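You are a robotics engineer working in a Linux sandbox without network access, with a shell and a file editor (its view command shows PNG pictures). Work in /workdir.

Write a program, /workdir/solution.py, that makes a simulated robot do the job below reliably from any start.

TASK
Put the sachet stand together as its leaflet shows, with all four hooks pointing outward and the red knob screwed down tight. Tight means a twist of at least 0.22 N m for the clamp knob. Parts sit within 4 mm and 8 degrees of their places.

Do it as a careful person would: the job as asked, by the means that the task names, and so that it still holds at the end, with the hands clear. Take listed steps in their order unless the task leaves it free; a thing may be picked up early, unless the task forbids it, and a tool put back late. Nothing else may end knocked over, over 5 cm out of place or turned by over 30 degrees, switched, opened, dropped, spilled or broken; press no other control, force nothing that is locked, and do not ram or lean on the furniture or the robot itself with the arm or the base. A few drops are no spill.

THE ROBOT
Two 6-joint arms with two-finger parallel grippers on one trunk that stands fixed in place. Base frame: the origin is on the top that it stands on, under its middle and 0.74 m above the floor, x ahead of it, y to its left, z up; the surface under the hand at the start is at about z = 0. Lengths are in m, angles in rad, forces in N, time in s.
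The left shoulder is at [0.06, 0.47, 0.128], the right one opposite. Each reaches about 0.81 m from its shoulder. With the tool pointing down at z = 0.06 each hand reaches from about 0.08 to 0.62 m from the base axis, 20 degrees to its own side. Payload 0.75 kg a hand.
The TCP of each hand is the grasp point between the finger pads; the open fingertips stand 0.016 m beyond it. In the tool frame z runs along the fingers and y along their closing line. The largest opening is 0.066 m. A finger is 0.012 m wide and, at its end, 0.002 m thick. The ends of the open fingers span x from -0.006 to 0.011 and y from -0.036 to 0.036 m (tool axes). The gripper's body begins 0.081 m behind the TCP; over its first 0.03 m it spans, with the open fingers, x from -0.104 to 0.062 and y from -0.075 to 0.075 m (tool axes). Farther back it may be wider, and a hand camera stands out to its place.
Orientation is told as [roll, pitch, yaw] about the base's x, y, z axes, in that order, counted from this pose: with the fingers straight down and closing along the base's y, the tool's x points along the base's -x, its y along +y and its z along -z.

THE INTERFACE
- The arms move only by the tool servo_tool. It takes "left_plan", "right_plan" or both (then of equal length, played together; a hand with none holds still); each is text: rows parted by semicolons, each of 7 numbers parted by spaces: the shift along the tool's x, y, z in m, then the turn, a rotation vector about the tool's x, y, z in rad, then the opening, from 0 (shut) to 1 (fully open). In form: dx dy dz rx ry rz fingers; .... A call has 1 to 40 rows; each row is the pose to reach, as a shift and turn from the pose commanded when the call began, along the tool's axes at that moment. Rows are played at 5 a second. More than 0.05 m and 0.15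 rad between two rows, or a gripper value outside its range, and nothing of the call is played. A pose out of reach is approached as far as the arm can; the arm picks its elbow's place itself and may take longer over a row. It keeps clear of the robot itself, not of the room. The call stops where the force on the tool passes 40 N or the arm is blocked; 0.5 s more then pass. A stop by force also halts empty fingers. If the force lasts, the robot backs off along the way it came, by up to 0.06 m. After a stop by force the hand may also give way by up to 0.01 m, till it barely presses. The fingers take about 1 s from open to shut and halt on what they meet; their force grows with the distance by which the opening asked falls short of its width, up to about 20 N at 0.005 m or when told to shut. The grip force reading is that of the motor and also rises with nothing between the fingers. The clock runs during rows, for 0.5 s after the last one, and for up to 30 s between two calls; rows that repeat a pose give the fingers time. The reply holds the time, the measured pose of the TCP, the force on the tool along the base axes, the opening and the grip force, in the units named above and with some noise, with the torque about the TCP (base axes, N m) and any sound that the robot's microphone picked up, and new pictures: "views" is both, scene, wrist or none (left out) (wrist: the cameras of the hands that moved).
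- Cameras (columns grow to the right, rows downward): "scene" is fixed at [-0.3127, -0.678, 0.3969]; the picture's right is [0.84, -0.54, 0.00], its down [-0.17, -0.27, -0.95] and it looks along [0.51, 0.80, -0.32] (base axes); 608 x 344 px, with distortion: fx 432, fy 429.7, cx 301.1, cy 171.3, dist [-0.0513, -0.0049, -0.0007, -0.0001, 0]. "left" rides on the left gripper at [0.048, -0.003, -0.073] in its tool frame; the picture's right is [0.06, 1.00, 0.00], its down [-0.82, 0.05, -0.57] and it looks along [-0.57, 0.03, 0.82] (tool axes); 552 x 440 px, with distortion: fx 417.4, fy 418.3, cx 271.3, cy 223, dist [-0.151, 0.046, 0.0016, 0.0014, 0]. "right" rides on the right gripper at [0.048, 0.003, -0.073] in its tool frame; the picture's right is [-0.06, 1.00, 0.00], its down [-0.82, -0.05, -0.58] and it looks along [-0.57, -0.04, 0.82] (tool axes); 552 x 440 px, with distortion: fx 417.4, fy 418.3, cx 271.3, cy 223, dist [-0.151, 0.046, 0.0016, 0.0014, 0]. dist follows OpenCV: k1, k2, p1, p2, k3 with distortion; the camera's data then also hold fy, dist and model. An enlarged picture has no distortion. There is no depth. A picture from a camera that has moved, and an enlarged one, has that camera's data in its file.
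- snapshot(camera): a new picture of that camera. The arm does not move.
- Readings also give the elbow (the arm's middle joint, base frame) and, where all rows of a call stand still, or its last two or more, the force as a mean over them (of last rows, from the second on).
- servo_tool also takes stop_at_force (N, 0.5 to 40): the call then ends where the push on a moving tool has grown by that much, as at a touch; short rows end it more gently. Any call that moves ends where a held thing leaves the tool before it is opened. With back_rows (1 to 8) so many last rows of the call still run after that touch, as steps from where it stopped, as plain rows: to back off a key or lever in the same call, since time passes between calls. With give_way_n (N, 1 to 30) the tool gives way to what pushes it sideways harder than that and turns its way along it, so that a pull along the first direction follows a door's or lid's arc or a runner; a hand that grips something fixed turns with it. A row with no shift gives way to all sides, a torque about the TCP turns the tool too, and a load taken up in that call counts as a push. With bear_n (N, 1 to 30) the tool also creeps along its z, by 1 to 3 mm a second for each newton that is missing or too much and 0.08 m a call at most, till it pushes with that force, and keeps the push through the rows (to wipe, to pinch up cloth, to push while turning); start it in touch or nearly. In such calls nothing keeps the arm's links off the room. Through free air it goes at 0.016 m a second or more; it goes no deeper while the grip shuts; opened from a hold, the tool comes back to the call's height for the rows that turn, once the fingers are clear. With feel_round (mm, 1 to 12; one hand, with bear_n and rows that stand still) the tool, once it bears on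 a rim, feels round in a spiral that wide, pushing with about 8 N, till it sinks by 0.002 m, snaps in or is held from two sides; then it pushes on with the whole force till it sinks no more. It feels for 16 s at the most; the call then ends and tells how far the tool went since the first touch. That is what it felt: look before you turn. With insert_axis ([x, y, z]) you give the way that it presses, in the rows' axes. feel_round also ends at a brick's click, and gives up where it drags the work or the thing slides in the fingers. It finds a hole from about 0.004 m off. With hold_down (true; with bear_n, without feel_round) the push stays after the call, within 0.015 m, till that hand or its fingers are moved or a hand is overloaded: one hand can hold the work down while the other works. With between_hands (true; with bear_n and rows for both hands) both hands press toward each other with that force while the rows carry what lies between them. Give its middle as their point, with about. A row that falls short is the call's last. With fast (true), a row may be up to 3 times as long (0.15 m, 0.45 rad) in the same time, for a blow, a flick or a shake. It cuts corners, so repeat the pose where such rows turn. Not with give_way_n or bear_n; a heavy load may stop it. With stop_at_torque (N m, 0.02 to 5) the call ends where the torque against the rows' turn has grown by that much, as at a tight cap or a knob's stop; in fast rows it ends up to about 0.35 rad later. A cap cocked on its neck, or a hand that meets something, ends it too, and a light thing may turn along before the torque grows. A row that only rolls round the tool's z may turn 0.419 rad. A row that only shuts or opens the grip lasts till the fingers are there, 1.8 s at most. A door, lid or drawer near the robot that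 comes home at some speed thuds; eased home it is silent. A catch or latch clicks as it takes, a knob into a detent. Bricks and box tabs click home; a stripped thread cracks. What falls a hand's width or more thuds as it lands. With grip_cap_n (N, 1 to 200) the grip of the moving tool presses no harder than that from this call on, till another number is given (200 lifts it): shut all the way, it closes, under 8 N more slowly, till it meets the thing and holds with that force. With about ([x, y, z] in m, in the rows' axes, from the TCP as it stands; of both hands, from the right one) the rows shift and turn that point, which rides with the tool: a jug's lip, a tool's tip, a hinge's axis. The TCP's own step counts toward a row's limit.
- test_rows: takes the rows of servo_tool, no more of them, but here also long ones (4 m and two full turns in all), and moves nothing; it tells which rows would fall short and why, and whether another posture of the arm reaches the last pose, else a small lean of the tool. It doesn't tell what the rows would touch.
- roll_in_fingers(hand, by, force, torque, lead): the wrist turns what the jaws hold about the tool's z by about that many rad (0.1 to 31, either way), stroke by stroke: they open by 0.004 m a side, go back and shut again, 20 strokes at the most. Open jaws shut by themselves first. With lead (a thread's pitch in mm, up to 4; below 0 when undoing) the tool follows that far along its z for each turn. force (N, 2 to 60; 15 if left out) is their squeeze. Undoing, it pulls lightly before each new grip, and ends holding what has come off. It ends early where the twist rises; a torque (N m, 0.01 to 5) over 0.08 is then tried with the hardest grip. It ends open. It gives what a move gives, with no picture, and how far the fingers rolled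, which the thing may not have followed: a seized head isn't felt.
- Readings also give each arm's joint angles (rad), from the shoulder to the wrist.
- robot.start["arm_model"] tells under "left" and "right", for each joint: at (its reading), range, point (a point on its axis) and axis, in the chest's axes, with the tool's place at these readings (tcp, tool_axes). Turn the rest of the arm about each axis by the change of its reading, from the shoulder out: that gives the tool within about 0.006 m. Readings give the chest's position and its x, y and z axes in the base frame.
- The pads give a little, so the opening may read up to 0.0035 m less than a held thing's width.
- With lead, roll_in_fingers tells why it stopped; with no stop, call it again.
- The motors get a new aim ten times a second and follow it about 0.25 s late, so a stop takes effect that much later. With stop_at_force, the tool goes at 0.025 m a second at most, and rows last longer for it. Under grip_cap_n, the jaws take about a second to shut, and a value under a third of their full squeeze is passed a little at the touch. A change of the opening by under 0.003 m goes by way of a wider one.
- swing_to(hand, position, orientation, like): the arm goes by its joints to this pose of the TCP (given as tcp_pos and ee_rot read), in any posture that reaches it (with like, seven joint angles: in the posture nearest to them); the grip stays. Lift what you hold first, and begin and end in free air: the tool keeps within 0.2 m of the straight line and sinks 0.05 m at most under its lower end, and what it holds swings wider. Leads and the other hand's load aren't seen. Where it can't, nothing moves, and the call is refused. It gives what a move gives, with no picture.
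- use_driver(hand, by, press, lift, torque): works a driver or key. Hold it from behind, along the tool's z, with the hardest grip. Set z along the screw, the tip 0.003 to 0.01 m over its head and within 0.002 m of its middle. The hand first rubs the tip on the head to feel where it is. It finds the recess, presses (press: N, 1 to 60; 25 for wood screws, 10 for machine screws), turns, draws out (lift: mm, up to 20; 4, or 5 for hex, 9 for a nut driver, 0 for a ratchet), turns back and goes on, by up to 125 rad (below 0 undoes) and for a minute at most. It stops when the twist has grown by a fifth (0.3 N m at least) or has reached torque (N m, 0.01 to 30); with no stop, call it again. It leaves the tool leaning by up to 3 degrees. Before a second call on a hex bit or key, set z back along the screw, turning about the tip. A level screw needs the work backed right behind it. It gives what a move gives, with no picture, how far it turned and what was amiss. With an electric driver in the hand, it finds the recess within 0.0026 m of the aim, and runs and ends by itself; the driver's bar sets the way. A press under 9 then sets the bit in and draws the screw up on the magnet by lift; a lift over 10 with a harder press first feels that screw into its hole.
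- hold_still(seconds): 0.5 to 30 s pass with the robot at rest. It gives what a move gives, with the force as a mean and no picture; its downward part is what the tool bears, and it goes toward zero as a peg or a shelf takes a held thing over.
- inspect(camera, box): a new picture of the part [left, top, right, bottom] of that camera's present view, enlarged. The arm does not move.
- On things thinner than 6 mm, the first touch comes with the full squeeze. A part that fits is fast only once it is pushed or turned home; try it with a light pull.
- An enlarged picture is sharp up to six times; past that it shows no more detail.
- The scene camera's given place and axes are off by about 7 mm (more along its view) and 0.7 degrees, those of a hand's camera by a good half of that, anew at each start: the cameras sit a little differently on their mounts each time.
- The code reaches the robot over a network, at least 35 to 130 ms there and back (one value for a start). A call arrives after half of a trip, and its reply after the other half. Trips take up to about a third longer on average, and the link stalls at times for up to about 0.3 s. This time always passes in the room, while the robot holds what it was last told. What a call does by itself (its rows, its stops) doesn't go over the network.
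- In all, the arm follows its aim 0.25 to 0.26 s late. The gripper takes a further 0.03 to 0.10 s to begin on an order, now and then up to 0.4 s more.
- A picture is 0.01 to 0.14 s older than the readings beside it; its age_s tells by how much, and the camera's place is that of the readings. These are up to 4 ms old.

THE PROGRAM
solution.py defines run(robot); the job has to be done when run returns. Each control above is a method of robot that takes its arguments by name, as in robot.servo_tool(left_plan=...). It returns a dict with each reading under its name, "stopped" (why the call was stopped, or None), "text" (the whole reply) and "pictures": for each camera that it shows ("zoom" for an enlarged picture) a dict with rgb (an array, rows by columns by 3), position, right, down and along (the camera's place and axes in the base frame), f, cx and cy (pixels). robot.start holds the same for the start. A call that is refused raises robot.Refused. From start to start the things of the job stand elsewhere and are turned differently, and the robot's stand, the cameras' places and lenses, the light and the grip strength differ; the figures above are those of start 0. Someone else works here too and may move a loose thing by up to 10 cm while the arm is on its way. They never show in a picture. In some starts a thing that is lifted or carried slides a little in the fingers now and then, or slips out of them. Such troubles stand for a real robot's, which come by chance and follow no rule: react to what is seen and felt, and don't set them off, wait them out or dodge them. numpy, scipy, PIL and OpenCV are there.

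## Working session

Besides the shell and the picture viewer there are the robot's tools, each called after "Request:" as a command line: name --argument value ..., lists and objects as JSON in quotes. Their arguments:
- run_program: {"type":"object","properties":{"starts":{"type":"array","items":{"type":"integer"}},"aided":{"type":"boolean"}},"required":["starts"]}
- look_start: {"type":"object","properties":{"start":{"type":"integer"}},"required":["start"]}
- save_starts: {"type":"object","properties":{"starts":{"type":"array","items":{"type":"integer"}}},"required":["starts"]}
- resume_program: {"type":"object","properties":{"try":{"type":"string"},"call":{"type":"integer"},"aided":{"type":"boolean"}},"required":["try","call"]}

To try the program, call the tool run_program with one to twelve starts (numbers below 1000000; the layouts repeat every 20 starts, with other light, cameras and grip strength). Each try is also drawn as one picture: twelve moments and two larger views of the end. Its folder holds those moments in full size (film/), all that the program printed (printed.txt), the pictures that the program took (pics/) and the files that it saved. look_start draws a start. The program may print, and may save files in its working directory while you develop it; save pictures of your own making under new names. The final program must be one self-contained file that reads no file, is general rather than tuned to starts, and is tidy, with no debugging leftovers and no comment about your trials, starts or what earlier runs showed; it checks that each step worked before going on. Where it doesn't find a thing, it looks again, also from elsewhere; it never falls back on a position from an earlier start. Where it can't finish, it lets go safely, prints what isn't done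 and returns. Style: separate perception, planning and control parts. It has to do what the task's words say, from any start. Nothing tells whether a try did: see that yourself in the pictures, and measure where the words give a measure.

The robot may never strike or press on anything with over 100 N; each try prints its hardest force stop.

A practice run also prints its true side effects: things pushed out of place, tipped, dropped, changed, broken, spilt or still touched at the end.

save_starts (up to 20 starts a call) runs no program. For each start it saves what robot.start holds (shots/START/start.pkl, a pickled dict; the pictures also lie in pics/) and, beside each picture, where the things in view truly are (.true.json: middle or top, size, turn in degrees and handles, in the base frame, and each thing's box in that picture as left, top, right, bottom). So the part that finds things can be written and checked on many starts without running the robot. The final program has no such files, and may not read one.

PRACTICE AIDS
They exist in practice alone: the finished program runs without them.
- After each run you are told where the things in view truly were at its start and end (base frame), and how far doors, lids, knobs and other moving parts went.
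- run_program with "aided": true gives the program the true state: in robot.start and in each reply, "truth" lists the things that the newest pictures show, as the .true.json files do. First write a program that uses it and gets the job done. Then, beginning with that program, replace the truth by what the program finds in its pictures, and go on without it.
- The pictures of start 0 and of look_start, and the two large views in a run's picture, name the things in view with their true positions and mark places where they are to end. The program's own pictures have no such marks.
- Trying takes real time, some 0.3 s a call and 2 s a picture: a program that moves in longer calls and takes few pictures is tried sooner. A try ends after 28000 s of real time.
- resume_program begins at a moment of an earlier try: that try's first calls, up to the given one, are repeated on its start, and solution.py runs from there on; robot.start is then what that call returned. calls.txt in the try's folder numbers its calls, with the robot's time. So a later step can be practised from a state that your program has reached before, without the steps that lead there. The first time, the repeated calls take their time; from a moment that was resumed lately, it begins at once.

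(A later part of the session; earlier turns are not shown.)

Request:
run_program --starts '[0,1,2,5,6,7,8,9,10,15,16,19]' --aided true

```text
start 0: the program ran to its end; ended at 47 s after 25 calls; force stops 0; side effects: none; picture: runs/010_start0/film.png
truly, at the start (base frame, m): stand foot middle [0.164, 0.015, 0.033], turned -90.0 degrees; square post middle [0.294, 0.145, 0.092], turned -90.0 degrees; cross hub middle [0.119, 0.192, 0.017], turned 177.0 degrees; display hook middle [0.104, -0.168, 0.029], turned -90.0 degrees; display hook middle [-0.005, -0.199, 0.007], turned -139.0 degrees; display hook middle [0.259, -0.141, 0.016], turned -107.0 degrees; display hook middle [0.289, -0.029, 0.016], turned 40.0 degrees; clamp knob middle [0.296, -0.074, 0.033], turned -74.0 degrees; stand leaflet middle [0.483, -0.012, 0.133], turned -89.0 degrees; stand kit board middle [0.209, 0.015, 0.017], turned -90.0 degrees; red dishcloth middle [0.298, -0.464, 0.019]; yellow duster middle [0.264, 0.485, 0.014]
truly, at the end (base frame, m): stand foot middle [0.164, 0.015, 0.033], turned -90.0 degrees; square post middle [0.294, 0.145, 0.092], turned -90.0 degrees; cross hub middle [0.119, 0.192, 0.017], turned 177.0 degrees; display hook middle [0.104, -0.168, 0.029], turned -90.0 degrees; display hook middle [-0.005, -0.199, 0.007], turned -139.0 degrees; display hook middle [0.259, -0.141, 0.016], turned -107.0 degrees; display hook middle [0.289, -0.029, 0.016], turned 40.0 degrees; clamp knob middle [0.296, -0.074, 0.033], turned -74.0 degrees; red dishcloth middle [0.298, -0.464, 0.019]; yellow duster middle [0.264, 0.485, 0.014]; stand kit board middle [0.209, 0.015, 0.017], turned -90.0 degrees
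[  4   7.3] 0 [ 0.719 -0.452  1.766  0.     1.827 -0.503] [ -1. -16.   3.  -0.  -3.   0.] [ 2.4 -0.9 -2.6 -0.5 -0.8 -0.1]
[  6  12.3] 1 [ 0.849 -0.133  1.593  0.012  1.194  2.069] [-1. -3. -4.  2.  4. -3.] [ 0.1 -0.4 -2.3  0.1  0.1  0. ]
[  8  17.3] 2 [ 1.068 -0.024  1.445 -0.126  1.511 -0.159] [ 0. -1.  1.  0.  1. -2.] [ 0.5 -0.2 -0.1  0.   0.1  0.1]
[ 10  19.9] 3 [ 0.994 -0.058  1.488  0.264  1.721 -0.974] [ 1.  5.  4. -5. -2. -1.] [ 0.9  1.3  2.8  0.1  0.4 -0.1]
[ 12  23.1] 4 [ 0.78  -0.258  1.645 -0.138  1.788 -2.476] [ 1. -4. -2. -0.  5.  3.] [-1.2 -0.9 -1.7 -0.   0.  -0.1]
[ 14  27.2] 0 [ 0.719 -0.452  1.766  0.     1.827 -0.503] [  1. -23.   7.  -1.  -3.   1.] [ 3.7  2.  -2.8  0.6 -0.9 -0. ]
[ 16  32.2] 1 [ 0.849 -0.133  1.593  0.012  1.194  2.069] [-4. -0. -3.  3. 12. -6.] [-1.3 -0.8 -1.2  0.4 -0.1 -0.1]
[ 18  37.1] 2 [ 1.068 -0.024  1.445 -0.126  1.511 -0.159] [ 3. -3.  3. -1.  1.  3.] [ 0.8  1.2 -0.2  0.   0.1 -0. ]
[ 20  39.7] 3 [ 0.994 -0.058  1.488  0.264  1.721 -0.974] [ 0.  8. -1. -5. -0. -0.] [ 0.4 -2.   2.4 -0.2  0.4  0.1]
[ 22  42.9] 4 [ 0.78  -0.258  1.645 -0.138  1.788 -2.476] [ 1. -5.  0.  1. -2.  1.] [-0.5  0.1 -1.1  0.3  0.2  0.1]
[ 24  47.0] dict_keys(['stopped', 'text', 'taken', 'truth', 'pictures']) taken
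[ 25  47.0] cpu 1 s, pictures 14

start 1: the program ran to its end; ended at 47 s after 25 calls; force stops 0; side effects: none; picture: runs/010_start1/film.png
truly, at the start (base frame, m): stand foot middle [0.257, -0.013, 0.033], turned -90.0 degrees; square post middle [0.388, 0.116, 0.092], turned -90.0 degrees; cross hub middle [0.273, 0.246, 0.015], turned 66.0 degrees; display hook middle [0.266, -0.235, 0.016], turned 86.0 degrees; display hook middle [0.417, -0.264, 0.011], turned 113.0 degrees; display hook middle [0.236, -0.13, 0.016], turned -178.0 degrees; display hook middle [0.225, -0.255, 0.012], turned 78.0 degrees; clamp knob middle [0.412, -0.087, 0.033], turned 61.0 degrees; stand kit board middle [0.302, -0.014, 0.017], turned -90.0 degrees; stand leaflet middle [0.579, -0.035, 0.133], turned -90.0 degrees; red dishcloth middle [0.398, -0.514, 0.019]; yellow duster middle [0.365, 0.435, 0.014]
truly, at the end (base frame, m): stand foot middle [0.257, -0.013, 0.033], turned -90.0 degrees; square post middle [0.388, 0.116, 0.092], turned -90.0 degrees; cross hub middle [0.273, 0.246, 0.015], turned 66.0 degrees; display hook middle [0.266, -0.235, 0.016], turned 86.0 degrees; display hook middle [0.417, -0.264, 0.011], turned 113.0 degrees; display hook middle [0.236, -0.13, 0.016], turned -178.0 degrees; display hook middle [0.225, -0.255, 0.012], turned 78.0 degrees; clamp knob middle [0.412, -0.087, 0.033], turned 61.0 degrees; yellow duster middle [0.365, 0.435, 0.014]; red dishcloth middle [0.398, -0.514, 0.019]; stand kit board middle [0.302, -0.014, 0.017], turned -90.0 degrees
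[  4   7.3] 0 [ 0.719 -0.452  1.766  0.     1.827 -0.503] [  4. -28.  16.  -1.  -5.   8.] [ 4.8 -3.3 -1.2 -0.5 -0.8 -0.2]
[  6  12.4] 1 [ 0.849 -0.133  1.593  0.012  1.194  2.069] [  0.   2. -12.   3.  13.  -1.] [ 1.1 -0.4 -2.2 -0.3  0.1  0. ]
[  8  17.3] 2 [ 1.068 -0.024  1.445 -0.126  1.511 -0.159] [ 1. -2.  4.  1.  3. -2.] [ 1.5 -0.8  0.6  0.1  0.3  0.2]
[ 10  19.9] 3 [ 0.994 -0.058  1.488  0.264  1.721 -0.974] [ 0. 13. -6. -5. -6. -1.] [-1.   4.4  2.3 -0.2  0.2 -0.1]
[ 12  23.0] 4 [ 0.78  -0.258  1.645 -0.138  1.788 -2.476] [-2.  2. -6.  4.  1.  2.] [ 0.6  0.6 -1.2 -0.3 -0.  -0.2]
[ 14  27.2] 0 [ 0.719 -0.452  1.766  0.     1.827 -0.503] [  1. -17.   7.  -3.  -5.   4.] [ 2.7  1.  -1.4  0.5 -0.6  0.2]
[ 16  32.1] 1 [ 0.849 -0.133  1.593  0.012  1.194  2.069] [ 1. -6.  1.  4.  3. -2.] [ 0.9 -0.9 -2.6 -0.   0.3 -0.1]
[ 18  36.9] 2 [ 1.068 -0.024  1.445 -0.126  1.511 -0.159] [-2.  3. -1.  2. -0. -2.] [-0.4 -0.3  0.9 -0.1  0.1 -0. ]
[ 20  39.4] 3 [ 0.994 -0.058  1.488  0.264  1.721 -0.974] [-0.  3.  2. -8. -2.  5.] [ 1.4 -1.7  1.5  0.1  0.4  0.4]
[ 22  42.6] 4 [ 0.78  -0.258  1.645 -0.138  1.788 -2.476] [-0. -5.  2.  1. -3.  0.] [-0.5  0.5 -0.8  0.3  0.2  0.1]
[ 24  46.8] dict_keys(['stopped', 'text', 'taken', 'truth', 'pictures']) taken
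[ 25  46.8] cpu 1 s, pictures 14

start 2: the program ran to its end; ended at 47 s after 25 calls; force stops 0; side effects: none; picture: runs/010_start2/film.png
truly, at the start (base frame, m): stand foot middle [0.201, -0.018, 0.033], turned -45.0 degrees; square post middle [0.389, 0.099, 0.092], turned -89.0 degrees; cross hub middle [0.22, 0.173, 0.017], turned -51.0 degrees; display hook middle [0.179, -0.241, 0.012], turned 11.0 degrees; display hook middle [0.173, -0.197, 0.016], turned 158.0 degrees; display hook middle [0.337, -0.259, 0.016], turned 174.0 degrees; display hook middle [0.377, -0.215, 0.016], turned -7.0 degrees; clamp knob middle [0.383, 0.217, 0.033], turned -25.0 degrees; stand kit board middle [0.307, -0.033, 0.017], turned -89.0 degrees; stand leaflet middle [0.577, -0.009, 0.133], turned -90.0 degrees; red dishcloth middle [0.398, -0.514, 0.019]; yellow duster middle [0.365, 0.435, 0.014]
truly, at the end (base frame, m): stand foot middle [0.201, -0.018, 0.033], turned -45.0 degrees; square post middle [0.389, 0.099, 0.092], turned -89.0 degrees; cross hub middle [0.22, 0.173, 0.017], turned -51.0 degrees; display hook middle [0.179, -0.241, 0.012], turned 11.0 degrees; display hook middle [0.173, -0.197, 0.016], turned 158.0 degrees; display hook middle [0.337, -0.259, 0.016], turned 174.0 degrees; display hook middle [0.377, -0.215, 0.016], turned -7.0 degrees; clamp knob middle [0.383, 0.217, 0.033], turned -25.0 degrees; yellow duster middle [0.365, 0.435, 0.014]; red dishcloth middle [0.398, -0.514, 0.019]; stand kit board middle [0.307, -0.033, 0.017], turned -89.0 degrees
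[  4   7.5] 0 [ 0.719 -0.452  1.766  0.     1.827 -0.503] [ -5. -16.  -0.   1.  -1.  -3.] [ 2.6 -0.5 -3.5 -0.5 -0.9 -0.1]
[  6  12.4] 1 [ 0.849 -0.133  1.593  0.012  1.194  2.069] [-1. -7.  4.  5.  2. -3.] [-0.2  1.4 -1.9 -0.1  0.2 -0. ]
[  8  17.2] 2 [ 1.068 -0.024  1.445 -0.126  1.511 -0.159] [-3.  2. -3.  5.  2.  4.] [-0.4  0.   0.1  0.3  0.  -0.4]
[ 10  19.8] 3 [ 0.994 -0.058  1.488  0.264  1.721 -0.974] [  5.   8.  -3. -11.  -2.   3.] [-0.   2.3  2.3 -0.1  0.7 -0.1]
[ 12  23.0] 4 [ 0.78  -0.258  1.645 -0.138  1.788 -2.476] [-1. -6. -0. -1.  1. -1.] [-0.6 -1.3 -1.6 -0.2  0.2 -0.1]
[ 14  27.2] 0 [ 0.719 -0.452  1.766  0.     1.827 -0.503] [ -7. -21.   3.   3.   3.  -4.] [ 4.5  1.3 -3.6  0.3 -0.8  0.2]
[ 16  32.2] 1 [ 0.849 -0.133  1.593  0.012  1.194  2.069] [-2. -2. -0.  4.  6. -2.] [-0.6 -0.9 -0.8  0.3  0.   0.1]
[ 18  37.0] 2 [ 1.068 -0.024  1.445 -0.126  1.511 -0.159] [ 0. -0. -2.  3.  2.  3.] [-0.   0.7 -0.6 -0.2 -0.   0.2]
[ 20  39.6] 3 [ 0.994 -0.058  1.488  0.264  1.721 -0.974] [ 3.  3.  8. -6. -9. -2.] [ 0.5 -1.4  3.2  0.1  0.3 -0.1]
[ 22  42.9] 4 [ 0.78  -0.258  1.645 -0.138  1.788 -2.476] [-3.  0. -5.  4.  2. -1.] [ 0.5  0.1 -1.4  0.3 -0.   0.1]
[ 24  47.1] dict_keys(['stopped', 'text', 'taken', 'truth', 'pictures']) taken
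[ 25  47.1] cpu 1 s, pictures 14

start 5: the program ran to its end; ended at 46 s after 25 calls; force stops 0; side effects: none; picture: runs/010_start5/film.png
truly, at the start (base frame, m): stand foot middle [0.212, -0.058, 0.033], turned -90.0 degrees; square post middle [0.343, 0.071, 0.092], turned -90.0 degrees; cross hub middle [0.197, 0.099, 0.017], turned 110.0 degrees; display hook middle [0.251, -0.284, 0.016], turned -168.0 degrees; display hook middle [0.371, 0.004, 0.016], turned -114.0 degrees; display hook middle [0.183, -0.193, 0.016], turned 107.0 degrees; display hook middle [0.105, -0.267, 0.016], turned 117.0 degrees; clamp knob middle [0.024, 0.146, 0.024], turned -151.0 degrees; stand kit board middle [0.257, -0.059, 0.017], turned -90.0 degrees; stand leaflet middle [0.526, -0.023, 0.133], turned -90.0 degrees; red dishcloth middle [0.348, -0.514, 0.019]
truly, at the end (base frame, m): stand foot middle [0.212, -0.058, 0.033], turned -90.0 degrees; square post middle [0.343, 0.071, 0.092], turned -90.0 degrees; cross hub middle [0.197, 0.099, 0.017], turned 110.0 degrees; display hook middle [0.251, -0.284, 0.016], turned -168.0 degrees; display hook middle [0.371, 0.004, 0.016], turned -114.0 degrees; display hook middle [0.183, -0.193, 0.016], turned 107.0 degrees; display hook middle [0.105, -0.267, 0.016], turned 117.0 degrees; clamp knob middle [0.024, 0.146, 0.024], turned -151.0 degrees; yellow duster middle [0.315, 0.435, 0.014]; red dishcloth middle [0.348, -0.514, 0.019]; stand kit board middle [0.257, -0.059, 0.017], turned -90.0 degrees
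[  4   7.2] 0 [ 0.719 -0.452  1.766  0.     1.827 -0.503] [ -4. -15.   2.   3.  -6.  -1.] [ 1.5 -0.5 -2.6 -0.4 -1.  -0.1]
[  6  12.1] 1 [ 0.849 -0.133  1.593  0.012  1.194  2.069] [ 4. -2. -2. -1.  7.  2.] [ 0.8  1.3 -1.4 -0.2 -0.   0.1]
[  8  16.9] 2 [ 1.068 -0.024  1.445 -0.126  1.511 -0.159] [-2. -2.  3. -1. -2.  3.] [ 0.6  1.1  0.2 -0.1 -0.  -0.3]
[ 10  19.4] 3 [ 0.994 -0.058  1.488  0.264  1.721 -0.974] [ 1.  6. -3. -1.  1. -2.] [-0.4  1.2  1.3  0.2  0.2  0.1]
[ 12  22.5] 4 [ 0.78  -0.258  1.645 -0.138  1.788 -2.476] [ 2. -1. -1.  1.  4.  4.] [-1.2  0.  -0.7  0.  -0.1 -0.1]
[ 14  26.6] 0 [ 0.719 -0.452  1.766  0.     1.827 -0.503] [ -2. -22.   6.  -3.  -3.  -1.] [ 4.   1.  -3.1  0.7 -0.9  0.1]
[ 16  31.5] 1 [ 0.849 -0.133  1.593  0.012  1.194  2.069] [-1. -3.  3.  1.  2. -3.] [-0.8 -0.7 -0.8  0.1 -0.  -0.1]
[ 18  36.2] 2 [ 1.068 -0.024  1.445 -0.126  1.511 -0.159] [ 1. -4.  1. -0. -2.  6.] [ 0.   0.2 -1.2  0.1 -0.3  0.3]
[ 20  38.7] 3 [ 0.994 -0.058  1.488  0.264  1.721 -0.974] [ 4. 12. -5. -7.  3.  2.] [-0.2 -2.   2.6 -0.3  0.7  0.1]
[ 22  41.9] 4 [ 0.78  -0.258  1.645 -0.138  1.788 -2.476] [-1. -6.  2. -1. -5. -2.] [ 0.   0.7 -1.   0.3  0.4 -0. ]
[ 24  46.0] dict_keys(['stopped', 'text', 'taken', 'truth', 'pictures']) taken
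[ 25  46.0] cpu 1 s, pictures 14

start 6: the program ran to its end; ended at 46 s after 25 calls; force stops 0; side effects: none; picture: runs/010_start6/film.png
truly, at the start (base frame, m): stand foot middle [0.314, 0.015, 0.033], turned -90.0 degrees; square post middle [0.444, 0.145, 0.092], turned -90.0 degrees; cross hub middle [0.316, 0.233, 0.017], turned -105.0 degrees; display hook middle [0.418, -0.097, 0.016], turned -174.0 degrees; display hook middle [0.437, -0.199, 0.016], turned -145.0 degrees; display hook middle [0.439, 0.055, 0.016], turned -59.0 degrees; display hook middle [0.161, -0.218, 0.007], turned -112.0 degrees; clamp knob middle [0.492, 0.134, 0.033], turned 20.0 degrees; stand kit board middle [0.359, 0.015, 0.017], turned -90.0 degrees; stand leaflet middle [0.629, 0.015, 0.133], turned -90.0 degrees; red dishcloth middle [0.448, -0.464, 0.019]; yellow duster middle [0.415, 0.485, 0.014]
truly, at the end (base frame, m): stand foot middle [0.314, 0.015, 0.033], turned -90.0 degrees; square post middle [0.444, 0.145, 0.092], turned -90.0 degrees; cross hub middle [0.316, 0.233, 0.017], turned -105.0 degrees; display hook middle [0.418, -0.097, 0.016], turned -174.0 degrees; display hook middle [0.437, -0.199, 0.016], turned -145.0 degrees; display hook middle [0.439, 0.055, 0.016], turned -59.0 degrees; display hook middle [0.161, -0.218, 0.007], turned -112.0 degrees; clamp knob middle [0.492, 0.134, 0.033], turned 20.0 degrees; yellow duster middle [0.415, 0.485, 0.014]; red dishcloth middle [0.448, -0.464, 0.019]
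[  4   7.2] 0 [ 0.719 -0.452  1.766  0.     1.827 -0.503] [ -1. -11.  -4.   1.  -1.   1.] [ 1.2 -0.6 -3.5 -0.4 -0.8 -0.1]
[  6  12.1] 1 [ 0.849 -0.133  1.593  0.012  1.194  2.069] [-2. -5.  1.  5.  1. -8.] [-0.2  0.3 -1.7  0.   0.2  0.2]
[  8  17.0] 2 [ 1.068 -0.024  1.445 -0.126  1.511 -0.159] [ 2.  1.  1. -1.  2.  2.] [ 0.3 -0.7  0.4 -0.   0.2 -0. ]
[ 10  19.4] 3 [ 0.994 -0.058  1.488  0.264  1.721 -0.974] [ 1.  3.  4. -7. -3.  2.] [ 0.9  1.1  2.  -0.   0.4 -0.2]
[ 12  22.5] 4 [ 0.78  -0.258  1.645 -0.138  1.788 -2.476] [ 0. -2. -3.  2.  3.  1.] [-0.7 -0.2 -1.4 -0.2  0.  -0. ]
[ 14  26.6] 0 [ 0.719 -0.452  1.766  0.     1.827 -0.503] [  4. -20.   5.  -1.   2.   7.] [ 3.7  2.7 -2.6  0.4 -0.6  0.2]
[ 16  31.5] 1 [ 0.849 -0.133  1.593  0.012  1.194  2.069] [-1. -5. -2.  4.  2. -5.] [ 0.8  0.3 -2.8 -0.2  0.3 -0.2]
[ 18  36.3] 2 [ 1.068 -0.024  1.445 -0.126  1.511 -0.159] [-1.  0.  0.  4. -1. -3.] [-0.3  0.4  0.3 -0.2 -0.1 -0.1]
[ 20  38.8] 3 [ 0.994 -0.058  1.488  0.264  1.721 -0.974] [-1.  7.  0. -8. -3.  3.] [ 1.3 -2.8  2.1  0.1  0.5  0.4]
[ 22  41.9] 4 [ 0.78  -0.258  1.645 -0.138  1.788 -2.476] [-2. -0. -2. -2.  4.  1.] [ 0.1  1.1 -0.7 -0.1 -0.   0.2]
[ 24  46.0] dict_keys(['stopped', 'text', 'taken', 'truth', 'pictures']) taken
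[ 25  46.0] cpu 1 s, pictures 14

start 7: the program ran to its end; ended at 47 s after 25 calls; force stops 0; side effects: none; picture: runs/010_start7/film.png
truly, at the start (base frame, m): stand foot middle [0.215, -0.003, 0.033], turned -54.0 degrees; square post middle [0.394, 0.095, 0.092], turned -90.0 degrees; cross hub middle [0.269, 0.186, 0.017], turned 52.0 degrees; display hook middle [0.214, -0.265, 0.014], turned 81.0 degrees; display hook middle [0.435, -0.159, 0.016], turned 82.0 degrees; display hook middle [0.339, -0.244, 0.016], turned -104.0 degrees; display hook middle [0.158, -0.262, 0.01], turned -82.0 degrees; clamp knob middle [0.417, 0.279, 0.024], turned -97.0 degrees; stand kit board middle [0.309, -0.035, 0.017], turned -90.0 degrees; stand leaflet middle [0.579, -0.035, 0.133], turned -90.0 degrees; yellow duster middle [0.365, 0.435, 0.014]; red dishcloth middle [0.398, -0.514, 0.019]
truly, at the end (base frame, m): stand foot middle [0.215, -0.003, 0.033], turned -54.0 degrees; square post middle [0.394, 0.095, 0.092], turned -90.0 degrees; cross hub middle [0.269, 0.186, 0.017], turned 52.0 degrees; display hook middle [0.214, -0.265, 0.014], turned 81.0 degrees; display hook middle [0.435, -0.159, 0.016], turned 82.0 degrees; display hook middle [0.339, -0.244, 0.016], turned -104.0 degrees; display hook middle [0.158, -0.262, 0.01], turned -82.0 degrees; clamp knob middle [0.417, 0.279, 0.024], turned -97.0 degrees; yellow duster middle [0.365, 0.435, 0.014]; red dishcloth middle [0.398, -0.514, 0.019]; stand kit board middle [0.309, -0.035, 0.017], turned -90.0 degrees
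[  4   7.3] 0 [ 0.719 -0.452  1.766  0.     1.827 -0.503] [ -2. -18.   1.   1.   1.  -0.] [ 3.1 -1.3 -3.4 -0.4 -0.8 -0.1]
[  6  12.2] 1 [ 0.849 -0.133  1.593  0.012  1.194  2.069] [-2. -2. -1.  5.  3. -5.] [-0.2  0.  -1.4 -0.1  0.2  0.1]
[  8  17.0] 2 [ 1.068 -0.024  1.445 -0.126  1.511 -0.159] [-1. -1. -0.  6.  1.  1.] [ 0.1 -0.8 -0.3  0.3 -0.  -0.2]
[ 10  19.5] 3 [ 0.994 -0.058  1.488  0.264  1.721 -0.974] [ 2.  9.  3. -8. -6.  2.] [ 0.4  2.6  3.9  0.1  0.5 -0.2]
[ 12  22.6] 4 [ 0.78  -0.258  1.645 -0.138  1.788 -2.476] [ 2. -4. -3. -3.  3.  4.] [-0.5 -0.8 -2.  -0.   0.3 -0.2]
[ 14  26.7] 0 [ 0.719 -0.452  1.766  0.     1.827 -0.503] [ -6. -21.   5.   1.   2.   1.] [ 4.7  1.4 -2.8  0.3 -0.7  0.4]
[ 16  31.7] 1 [ 0.849 -0.133  1.593  0.012  1.194  2.069] [-3. -3. -4.  2.  1. -1.] [-0.1  1.3 -2.2 -0.3  0.2  0.1]
[ 18  36.8] 2 [ 1.068 -0.024  1.445 -0.126  1.511 -0.159] [ 2. -0.  2. -2. -0.  3.] [0.3 0.6 0.5 0.1 0.1 0. ]
[ 20  39.4] 3 [ 0.994 -0.058  1.488  0.264  1.721 -0.974] [ 1. 10. -1. -3.  2. -2.] [ 0.1 -1.6  2.9 -0.4  0.5 -0.1]
[ 22  42.5] 4 [ 0.78  -0.258  1.645 -0.138  1.788 -2.476] [ 5. -5.  5. -1. -1.  5.] [-1.8 -0.2 -0.2  0.   0.1 -0. ]
[ 24  46.6] dict_keys(['stopped', 'text', 'taken', 'truth', 'pictures']) taken
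[ 25  46.6] cpu 1 s, pictures 14

start 8: the program ran to its end; ended at 48 s after 25 calls; force stops 0; side effects: none; picture: runs/010_start8/film.png
truly, at the start (base frame, m): stand foot middle [0.204, -0.033, 0.033], turned 109.0 degrees; square post middle [0.294, 0.095, 0.092], turned -90.0 degrees; cross hub middle [0.126, 0.217, 0.017], turned -124.0 degrees; display hook middle [0.126, -0.269, 0.014], turned 113.0 degrees; display hook middle [0.236, -0.236, 0.016], turned 20.0 degrees; display hook middle [0.038, -0.18, 0.007], turned -79.0 degrees; display hook middle [0.361, -0.112, 0.016], turned -91.0 degrees; clamp knob middle [0.29, 0.276, 0.024], turned -54.0 degrees; stand leaflet middle [0.479, -0.035, 0.133], turned -90.0 degrees; stand kit board middle [0.209, -0.035, 0.017], turned -90.0 degrees; red dishcloth middle [0.298, -0.514, 0.019]; yellow duster middle [0.265, 0.435, 0.014]
truly, at the end (base frame, m): stand foot middle [0.204, -0.033, 0.033], turned 109.0 degrees; square post middle [0.294, 0.095, 0.092], turned -90.0 degrees; cross hub middle [0.126, 0.217, 0.017], turned -124.0 degrees; display hook middle [0.126, -0.269, 0.014], turned 113.0 degrees; display hook middle [0.236, -0.236, 0.016], turned 20.0 degrees; display hook middle [0.038, -0.18, 0.007], turned -79.0 degrees; display hook middle [0.361, -0.112, 0.016], turned -91.0 degrees; clamp knob middle [0.29, 0.276, 0.024], turned -54.0 degrees; yellow duster middle [0.265, 0.435, 0.014]; red dishcloth middle [0.298, -0.514, 0.019]; stand kit board middle [0.209, -0.035, 0.017], turned -90.0 degrees; stand leaflet middle [0.479, -0.035, 0.133], turned -90.0 degrees
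[  4   7.5] 0 [ 0.719 -0.452  1.766  0.     1.827 -0.503] [ -5. -17.   1.  -1.  -1.   1.] [ 3.1 -0.3 -3.3 -0.5 -0.8 -0.3]
[  6  12.5] 1 [ 0.849 -0.133  1.593  0.012  1.194  2.069] [ 0. -4. -0. -0.  2.  1.] [-0.1  0.1 -1.7  0.1  0.  -0. ]
[  8  17.6] 2 [ 1.068 -0.024  1.445 -0.126  1.511 -0.159] [-2. -2.  1.  3. -2.  1.] [ 0.1  0.2 -0.5  0.1 -0.2 -0.2]
[ 10  20.2] 3 [ 0.994 -0.058  1.488  0.264  1.721 -0.974] [ 1.  7.  2. -4. -0. -1.] [ 0.6  1.3  2.7  0.3  0.4 -0.1]
[ 12  23.4] 4 [ 0.78  -0.258  1.645 -0.138  1.788 -2.476] [ 2. -4.  2.  3.  1.  2.] [-1.4  0.1 -0.5 -0.2 -0.1 -0. ]
[ 14  27.6] 0 [ 0.719 -0.452  1.766  0.     1.827 -0.503] [  0. -19.   6.   4.   1.  -1.] [ 3.2  2.8 -2.1  0.1 -0.7 -0.1]
[ 16  32.7] 1 [ 0.849 -0.133  1.593  0.012  1.194  2.069] [-0. -3. -3.  0.  7. -2.] [-0.1 -0.3 -2.2  0.1 -0.  -0.1]
[ 18  37.5] 2 [ 1.068 -0.024  1.445 -0.126  1.511 -0.159] [-1. -0.  1.  1.  7.  6.] [ 1.6  0.4  0.4 -0.1  0.4  0.4]
[ 20  40.1] 3 [ 0.994 -0.058  1.488  0.264  1.721 -0.974] [-2.  7. -2. -3. -3. -1.] [ 0.1 -2.7  1.4  0.   0.1  0.1]
[ 22  43.3] 4 [ 0.78  -0.258  1.645 -0.138  1.788 -2.476] [-1. -4. -2.  2.  1. -5.] [-0.4  0.4 -1.7  0.3  0.2 -0.2]
[ 24  47.6] dict_keys(['stopped', 'text', 'taken', 'truth', 'pictures']) taken
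[ 25  47.6] cpu 1 s, pictures 14

start 9: the program ran to its end; ended at 47 s after 25 calls; force stops 0; side effects: none; picture: runs/010_start9/film.png
truly, at the start (base frame, m): stand foot middle [0.255, -0.056, 0.033], turned -91.0 degrees; square post middle [0.386, 0.073, 0.092], turned -91.0 degrees; cross hub middle [0.282, 0.232, 0.013], turned 88.0 degrees; display hook middle [0.223, -0.222, 0.016], turned -95.0 degrees; display hook middle [0.337, 0.095, 0.016], turned -127.0 degrees; display hook middle [0.437, -0.002, 0.016], turned -22.0 degrees; display hook middle [0.373, -0.311, 0.011], turned 138.0 degrees; clamp knob middle [0.431, 0.055, 0.033], turned -35.0 degrees; stand kit board middle [0.3, -0.056, 0.017], turned -91.0 degrees; stand leaflet middle [0.569, -0.059, 0.133], turned -91.0 degrees; yellow duster middle [0.365, 0.435, 0.014]; red dishcloth middle [0.398, -0.514, 0.019]
truly, at the end (base frame, m): stand foot middle [0.255, -0.056, 0.033], turned -91.0 degrees; square post middle [0.386, 0.073, 0.092], turned -91.0 degrees; cross hub middle [0.282, 0.232, 0.013], turned 88.0 degrees; display hook middle [0.223, -0.222, 0.016], turned -95.0 degrees; display hook middle [0.337, 0.095, 0.016], turned -127.0 degrees; display hook middle [0.437, -0.002, 0.016], turned -22.0 degrees; display hook middle [0.373, -0.311, 0.011], turned 138.0 degrees; clamp knob middle [0.431, 0.055, 0.033], turned -35.0 degrees; yellow duster middle [0.365, 0.435, 0.014]; red dishcloth middle [0.398, -0.514, 0.019]; stand kit board middle [0.3, -0.056, 0.017], turned -91.0 degrees
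[  4   7.4] 0 [ 0.719 -0.452  1.766  0.     1.827 -0.503] [ -3. -17.   4.   1.  -3.   3.] [ 2.8 -0.9 -2.4 -0.4 -0.8 -0.3]
[  6  12.4] 1 [ 0.849 -0.133  1.593  0.012  1.194  2.069] [-1. -7.  2.  1. -1. -4.] [-0.3 -0.3 -2.5  0.3  0.2  0.1]
[  8  17.4] 2 [ 1.068 -0.024  1.445 -0.126  1.511 -0.159] [-3.  3. -4.  3.  6. -8.] [ 0.2  0.6 -0.1  0.2  0.2  0.3]
[ 10  20.0] 3 [ 0.994 -0.058  1.488  0.264  1.721 -0.974] [ 1.  6.  2. -3. -0.  6.] [ 0.4  0.9  2.7  0.3  0.4 -0.4]
[ 12  23.2] 4 [ 0.78  -0.258  1.645 -0.138  1.788 -2.476] [ 4. -3. -5. -2.  2.  1.] [-0.2  0.2 -2.4 -0.2  0.4  0. ]
[ 14  27.3] 0 [ 0.719 -0.452  1.766  0.     1.827 -0.503] [ -7. -22.   4.   5.   3.  -4.] [ 4.4  1.9 -3.5  0.2 -0.9  0.1]
[ 16  32.3] 1 [ 0.849 -0.133  1.593  0.012  1.194  2.069] [-5. -4.  1.  5.  2. -3.] [-1.   0.1 -1.5  0.   0.2  0.2]
[ 18  37.1] 2 [ 1.068 -0.024  1.445 -0.126  1.511 -0.159] [ 4.  3. -3. -3.  0.  9.] [-0.9  0.9  0.1  0.1  0.   0.3]
[ 20  39.9] 3 [ 0.994 -0.058  1.488  0.264  1.721 -0.974] [ 5.  5.  6. -6. -2. -2.] [ 0.4 -0.5  3.7 -0.3  0.6 -0.2]
[ 22  43.1] 4 [ 0.78  -0.258  1.645 -0.138  1.788 -2.476] [ 3. -4. -4.  2.  3.  6.] [-1.3 -0.4 -2.1  0.3  0.1  0.2]
[ 24  47.3] dict_keys(['stopped', 'text', 'taken', 'truth', 'pictures']) taken
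[ 25  47.3] cpu 1 s, pictures 14

start 10: the program ran to its end; ended at 46 s after 25 calls; force stops 0; side effects: none; picture: runs/010_start10/film.png
truly, at the start (base frame, m): stand foot middle [0.269, -0.068, 0.033], turned 0.0 degrees; square post middle [0.394, 0.095, 0.092], turned -90.0 degrees; cross hub middle [0.22, 0.195, 0.017], turned 81.0 degrees; display hook middle [0.271, -0.259, 0.016], turned -111.0 degrees; display hook middle [0.091, -0.211, 0.007], turned -129.0 degrees; display hook middle [0.334, -0.218, 0.029], turned -90.0 degrees; display hook middle [0.439, -0.136, 0.019], turned -135.0 degrees; clamp knob middle [0.428, 0.201, 0.033], turned 100.0 degrees; stand kit board middle [0.309, -0.035, 0.017], turned -90.0 degrees; stand leaflet middle [0.579, -0.035, 0.133], turned -90.0 degrees; red dishcloth middle [0.398, -0.514, 0.019]; yellow duster middle [0.365, 0.435, 0.014]
truly, at the end (base frame, m): stand foot middle [0.269, -0.068, 0.033], turned 0.0 degrees; square post middle [0.394, 0.095, 0.092], turned -90.0 degrees; cross hub middle [0.22, 0.195, 0.017], turned 81.0 degrees; display hook middle [0.271, -0.259, 0.016], turned -111.0 degrees; display hook middle [0.091, -0.211, 0.007], turned -129.0 degrees; display hook middle [0.334, -0.218, 0.029], turned -90.0 degrees; display hook middle [0.439, -0.136, 0.019], turned -135.0 degrees; clamp knob middle [0.428, 0.201, 0.033], turned 100.0 degrees; yellow duster middle [0.365, 0.435, 0.014]; red dishcloth middle [0.398, -0.514, 0.019]; stand kit board middle [0.309, -0.035, 0.017], turned -90.0 degrees
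[  4   7.2] 0 [ 0.719 -0.452  1.766  0.     1.827 -0.503] [ -3. -17.   6.  -3.  -2.  -2.] [ 3.5 -0.6 -1.9 -0.5 -0.6 -0.1]
[  6  12.1] 1 [ 0.849 -0.133  1.593  0.012  1.194  2.069] [-2. -5.  1.  4.  3. -6.] [-0.5  0.7 -1.6 -0.1  0.1  0.2]
[  8  17.0] 2 [ 1.068 -0.024  1.445 -0.126  1.511 -0.159] [-0. -2.  2.  1. -0. -2.] [ 0.5 -0.1 -0.4  0.1 -0.   0.1]
[ 10  19.4] 3 [ 0.994 -0.058  1.488  0.264  1.721 -0.974] [ 3.  7. -1. -8. -2.  6.] [ 0.3  2.   2.1 -0.1  0.5 -0.3]
[ 12  22.5] 4 [ 0.78  -0.258  1.645 -0.138  1.788 -2.476] [ 2. -4.  3. -2. -0.  2.] [-0.8 -0.6 -0.3  0.   0.1 -0. ]
[ 14  26.6] 0 [ 0.719 -0.452  1.766  0.     1.827 -0.503] [ -1. -19.   3.  -0.   2.  -4.] [ 3.6  1.7 -3.   0.4 -0.7 -0.2]
[ 16  31.4] 1 [ 0.849 -0.133  1.593  0.012  1.194  2.069] [-2.  1. -6.  1.  2. -1.] [ 0.1  1.5 -1.3 -0.1  0.1  0.1]
[ 18  36.3] 2 [ 1.068 -0.024  1.445 -0.126  1.511 -0.159] [-0. -1.  2. -2. -1. -0.] [ 0.4 -0.4  0.4  0.1  0.1 -0. ]
[ 20  38.8] 3 [ 0.994 -0.058  1.488  0.264  1.721 -0.974] [-1.  7.  2. -4. -2.  5.] [ 0.9 -2.   2.6 -0.2  0.4  0.5]
[ 22  41.9] 4 [ 0.78  -0.258  1.645 -0.138  1.788 -2.476] [ 5. -5.  2.  1. -0.  3.] [-1.6 -0.5 -0.8  0.2  0.1 -0.1]
[ 24  46.0] dict_keys(['stopped', 'text', 'taken', 'truth', 'pictures']) taken
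[ 25  46.0] cpu 1 s, pictures 14

start 15: the program ran to its end; ended at 47 s after 25 calls; force stops 0; side effects: none; picture: runs/010_start15/film.png
truly, at the start (base frame, m): stand foot middle [0.164, 0.015, 0.033], turned -90.0 degrees; square post middle [0.294, 0.145, 0.092], turned -90.0 degrees; cross hub middle [0.098, 0.277, 0.015], turned 82.0 degrees; display hook middle [0.065, -0.162, 0.012], turned -34.0 degrees; display hook middle [0.157, -0.223, 0.012], turned 98.0 degrees; display hook middle [0.223, -0.172, 0.016], turned -17.0 degrees; display hook middle [0.302, -0.216, 0.016], turned -91.0 degrees; clamp knob middle [0.181, 0.35, 0.024], turned -54.0 degrees; stand leaflet middle [0.478, -0.021, 0.133], turned -91.0 degrees; stand kit board middle [0.209, 0.015, 0.017], turned -90.0 degrees; red dishcloth middle [0.298, -0.464, 0.019]; yellow duster middle [0.264, 0.485, 0.014]
truly, at the end (base frame, m): stand foot middle [0.164, 0.015, 0.033], turned -90.0 degrees; square post middle [0.294, 0.145, 0.092], turned -90.0 degrees; cross hub middle [0.098, 0.277, 0.015], turned 82.0 degrees; display hook middle [0.065, -0.162, 0.012], turned -34.0 degrees; display hook middle [0.157, -0.223, 0.012], turned 98.0 degrees; display hook middle [0.223, -0.172, 0.016], turned -17.0 degrees; display hook middle [0.302, -0.216, 0.016], turned -91.0 degrees; clamp knob middle [0.181, 0.35, 0.024], turned -54.0 degrees; red dishcloth middle [0.298, -0.464, 0.019]; yellow duster middle [0.264, 0.485, 0.014]; stand kit board middle [0.209, 0.015, 0.017], turned -90.0 degrees
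[  4   7.3] 0 [ 0.719 -0.452  1.766  0.     1.827 -0.503] [ -4. -13.  -0.  -1.   1.  -7.] [ 2.5 -0.2 -2.7 -0.4 -0.6  0.2]
[  6  12.3] 1 [ 0.849 -0.133  1.593  0.012  1.194  2.069] [-4. -5.  1.  5.  4. -6.] [-1.   0.4 -1.9 -0.1  0.1  0. ]
[  8  17.2] 2 [ 1.068 -0.024  1.445 -0.126  1.511 -0.159] [ 5.  2. -6. -1.  2.  5.] [-1.5 -1.4 -1.4 -0.  -0.2 -0.1]
[ 10  19.8] 3 [ 0.994 -0.058  1.488  0.264  1.721 -0.974] [-2.  6.  2. -2. -1. -3.] [ 1.1  1.7  2.4  0.2  0.3 -0.1]
[ 12  22.9] 4 [ 0.78  -0.258  1.645 -0.138  1.788 -2.476] [ 3. -8.  4.  4. -5.  5.] [-1.6  0.6 -0.8 -0.4  0.2 -0.1]
[ 14  27.1] 0 [ 0.719 -0.452  1.766  0.     1.827 -0.503] [  1. -18.   1.  -0.  -2.   5.] [ 2.5  1.6 -3.4  0.5 -0.9  0.2]
[ 16  32.1] 1 [ 0.849 -0.133  1.593  0.012  1.194  2.069] [-1. -4.  4.  2. -1.  1.] [-0.5 -0.9 -0.5  0.   0.1  0.1]
[ 18  37.0] 2 [ 1.068 -0.024  1.445 -0.126  1.511 -0.159] [-0.  0. -5.  1.  2. -2.] [-0.5 -0.3 -1.2 -0.  -0.1 -0.1]
[ 20  39.7] 3 [ 0.994 -0.058  1.488  0.264  1.721 -0.974] [-2.  9. -6. -7.  4.  0.] [ 1.1 -2.7  1.  -0.1  0.5  0.2]
[ 22  42.9] 4 [ 0.78  -0.258  1.645 -0.138  1.788 -2.476] [ 1. -7. 10. -1. -5.  4.] [-1.4  0.8  1.2 -0.   0.1  0.2]
[ 24  47.0] dict_keys(['stopped', 'text', 'taken', 'truth', 'pictures']) taken
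[ 25  47.0] cpu 1 s, pictures 14

start 16: the program ran to its end; ended at 48 s after 25 calls; force stops 0; side effects: none; picture: runs/010_start16/film.png
truly, at the start (base frame, m): stand foot middle [0.19, -0.018, 0.033], turned -58.0 degrees; square post middle [0.394, 0.095, 0.092], turned -90.0 degrees; cross hub middle [0.16, 0.18, 0.017], turned 103.0 degrees; display hook middle [0.199, -0.279, 0.016], turned -26.0 degrees; display hook middle [0.095, -0.236, 0.007], turned -145.0 degrees; display hook middle [0.372, -0.239, 0.016], turned 95.0 degrees; display hook middle [0.399, -0.218, 0.029], turned -90.0 degrees; clamp knob middle [0.296, 0.166, 0.033], turned -79.0 degrees; stand kit board middle [0.309, -0.035, 0.017], turned -90.0 degrees; stand leaflet middle [0.579, -0.056, 0.133], turned -91.0 degrees; red dishcloth middle [0.398, -0.514, 0.019]; yellow duster middle [0.365, 0.435, 0.014]
truly, at the end (base frame, m): stand foot middle [0.19, -0.018, 0.033], turned -58.0 degrees; square post middle [0.394, 0.095, 0.092], turned -90.0 degrees; cross hub middle [0.16, 0.18, 0.017], turned 103.0 degrees; display hook middle [0.199, -0.279, 0.016], turned -26.0 degrees; display hook middle [0.095, -0.236, 0.007], turned -145.0 degrees; display hook middle [0.372, -0.239, 0.016], turned 95.0 degrees; display hook middle [0.399, -0.218, 0.029], turned -90.0 degrees; clamp knob middle [0.296, 0.166, 0.033], turned -79.0 degrees; yellow duster middle [0.365, 0.435, 0.014]; red dishcloth middle [0.398, -0.514, 0.019]; stand kit board middle [0.309, -0.035, 0.017], turned -90.0 degrees
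[  4   7.5] 0 [ 0.719 -0.452  1.766  0.     1.827 -0.503] [  4. -20.   5.   1.  -6.   7.] [ 2.1 -2.4 -2.9 -0.5 -1.1 -0.1]
[  6  12.4] 1 [ 0.849 -0.133  1.593  0.012  1.194  2.069] [-1. -2. -3.  2.  8. -4.] [-0.4  0.6 -1.5 -0.2 -0.   0.1]
[  8  17.5] 2 [ 1.068 -0.024  1.445 -0.126  1.511 -0.159] [ 1.  0. -0.  0.  1. -2.] [ 0.1 -0.3 -0.1  0.   0.1  0.1]
[ 10  20.1] 3 [ 0.994 -0.058  1.488  0.264  1.721 -0.974] [-2.  7. -2. -5. -5. -2.] [ 0.5  3.3  1.6 -0.2  0.2 -0.1]
[ 12  23.3] 4 [ 0.78  -0.258  1.645 -0.138  1.788 -2.476] [-0. -6.  3.  1.  0.  2.] [-1.1 -0.9 -0.8 -0.1  0.1 -0.2]
[ 14  27.5] 0 [ 0.719 -0.452  1.766  0.     1.827 -0.503] [  1. -16.   3.   1.   2.   1.] [ 2.9  2.  -2.7  0.3 -0.6 -0. ]
[ 16  32.7] 1 [ 0.849 -0.133  1.593  0.012  1.194  2.069] [ 0. -6.  3.  3.  0. -3.] [ 0.1 -1.  -1.6 -0.   0.2 -0.1]
[ 18  37.5] 2 [ 1.068 -0.024  1.445 -0.126  1.511 -0.159] [-0.  1. -1.  0. -3.  1.] [-0.9 -0.1 -0.   0.  -0.2  0.1]
[ 20  40.2] 3 [ 0.994 -0.058  1.488  0.264  1.721 -0.974] [ 1.  8. -1. -7.  4.  3.] [ 1.1 -1.3  2.5 -0.3  0.7  0.3]
[ 22  43.4] 4 [ 0.78  -0.258  1.645 -0.138  1.788 -2.476] [-2. -2. -1.  4.  3. -8.] [-0.7  0.5 -0.9  0.2 -0.1 -0.4]
[ 24  47.6] dict_keys(['stopped', 'text', 'taken', 'truth', 'pictures']) taken
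[ 25  47.6] cpu 1 s, pictures 14

start 19: the program ran to its end; ended at 46 s after 25 calls; force stops 0; side effects: none; picture: runs/010_start19/film.png
truly, at the start (base frame, m): stand foot middle [0.301, -0.004, 0.033], turned -92.0 degrees; square post middle [0.436, 0.121, 0.092], turned -92.0 degrees; cross hub middle [0.383, 0.202, 0.017], turned 71.0 degrees; display hook middle [0.236, -0.238, 0.013], turned 83.0 degrees; display hook middle [0.13, -0.242, 0.007], turned -133.0 degrees; display hook middle [0.304, -0.168, 0.016], turned -169.0 degrees; display hook middle [0.413, -0.064, 0.016], turned 59.0 degrees; clamp knob middle [0.477, 0.114, 0.033], turned 3.0 degrees; stand kit board middle [0.346, -0.006, 0.017], turned -92.0 degrees; red dishcloth middle [0.448, -0.464, 0.019]; stand leaflet middle [0.629, 0.015, 0.133], turned -90.0 degrees
truly, at the end (base frame, m): stand foot middle [0.301, -0.004, 0.033], turned -92.0 degrees; square post middle [0.436, 0.121, 0.092], turned -92.0 degrees; cross hub middle [0.383, 0.202, 0.017], turned 71.0 degrees; display hook middle [0.236, -0.238, 0.013], turned 83.0 degrees; display hook middle [0.13, -0.242, 0.007], turned -133.0 degrees; display hook middle [0.304, -0.168, 0.016], turned -169.0 degrees; display hook middle [0.413, -0.064, 0.016], turned 59.0 degrees; clamp knob middle [0.477, 0.114, 0.033], turned 3.0 degrees; yellow duster middle [0.415, 0.485, 0.014]; red dishcloth middle [0.448, -0.464, 0.019]
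[  4   7.4] 0 [ 0.719 -0.452  1.766  0.     1.827 -0.503] [  1. -19.   1.  -2.   0.   0.] [ 3.1 -1.5 -3.6 -0.6 -0.8  0. ]
[  6  12.3] 1 [ 0.849 -0.133  1.593  0.012  1.194  2.069] [ 3. -3.  1. -1.  1.  1.] [ 0.6  0.8 -1.1  0.1  0.   0.1]
[  8  16.9] 2 [ 1.068 -0.024  1.445 -0.126  1.511 -0.159] [-5.  2. -5.  5. -1.  0.] [-1.3  1.2 -0.6  0.2 -0.3 -0.3]
[ 10  19.4] 3 [ 0.994 -0.058  1.488  0.264  1.721 -0.974] [-2.  8.  1. -2. -4. -0.] [ 0.3  2.7  2.5  0.1  0.2 -0.2]
[ 12  22.4] 4 [ 0.78  -0.258  1.645 -0.138  1.788 -2.476] [-3.  3. -0.  1.  2. -0.] [ 0.3 -0.3  0.7  0.1 -0.2 -0.1]
[ 14  26.5] 0 [ 0.719 -0.452  1.766  0.     1.827 -0.503] [  6. -20.  10.   1.  -2.   7.] [ 3.1  3.2 -1.3  0.3 -0.6  0. ]
[ 16  31.4] 1 [ 0.849 -0.133  1.593  0.012  1.194  2.069] [ 3. -6.  1. -2.  3.  6.] [ 0.5 -1.  -2.3 -0.1  0.   0.1]
[ 18  36.3] 2 [ 1.068 -0.024  1.445 -0.126  1.511 -0.159] [-6. -0.  0.  3.  3. -7.] [ 1.1 -1.5  0.2 -0.1  0.2 -0.1]
[ 20  38.8] 3 [ 0.994 -0.058  1.488  0.264  1.721 -0.974] [ 5.  6. -1. -8. -5.  4.] [-0.6 -1.8  2.2  0.2  0.4  0.1]
[ 22  41.8] 4 [ 0.78  -0.258  1.645 -0.138  1.788 -2.476] [-3. -6. -2.  1.  7. -1.] [-1.1  1.9 -2.1  0.1 -0.   0.1]
[ 24  45.9] dict_keys(['stopped', 'text', 'taken', 'truth', 'pictures']) taken
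[ 25  45.9] cpu 1 s, pictures 14
```

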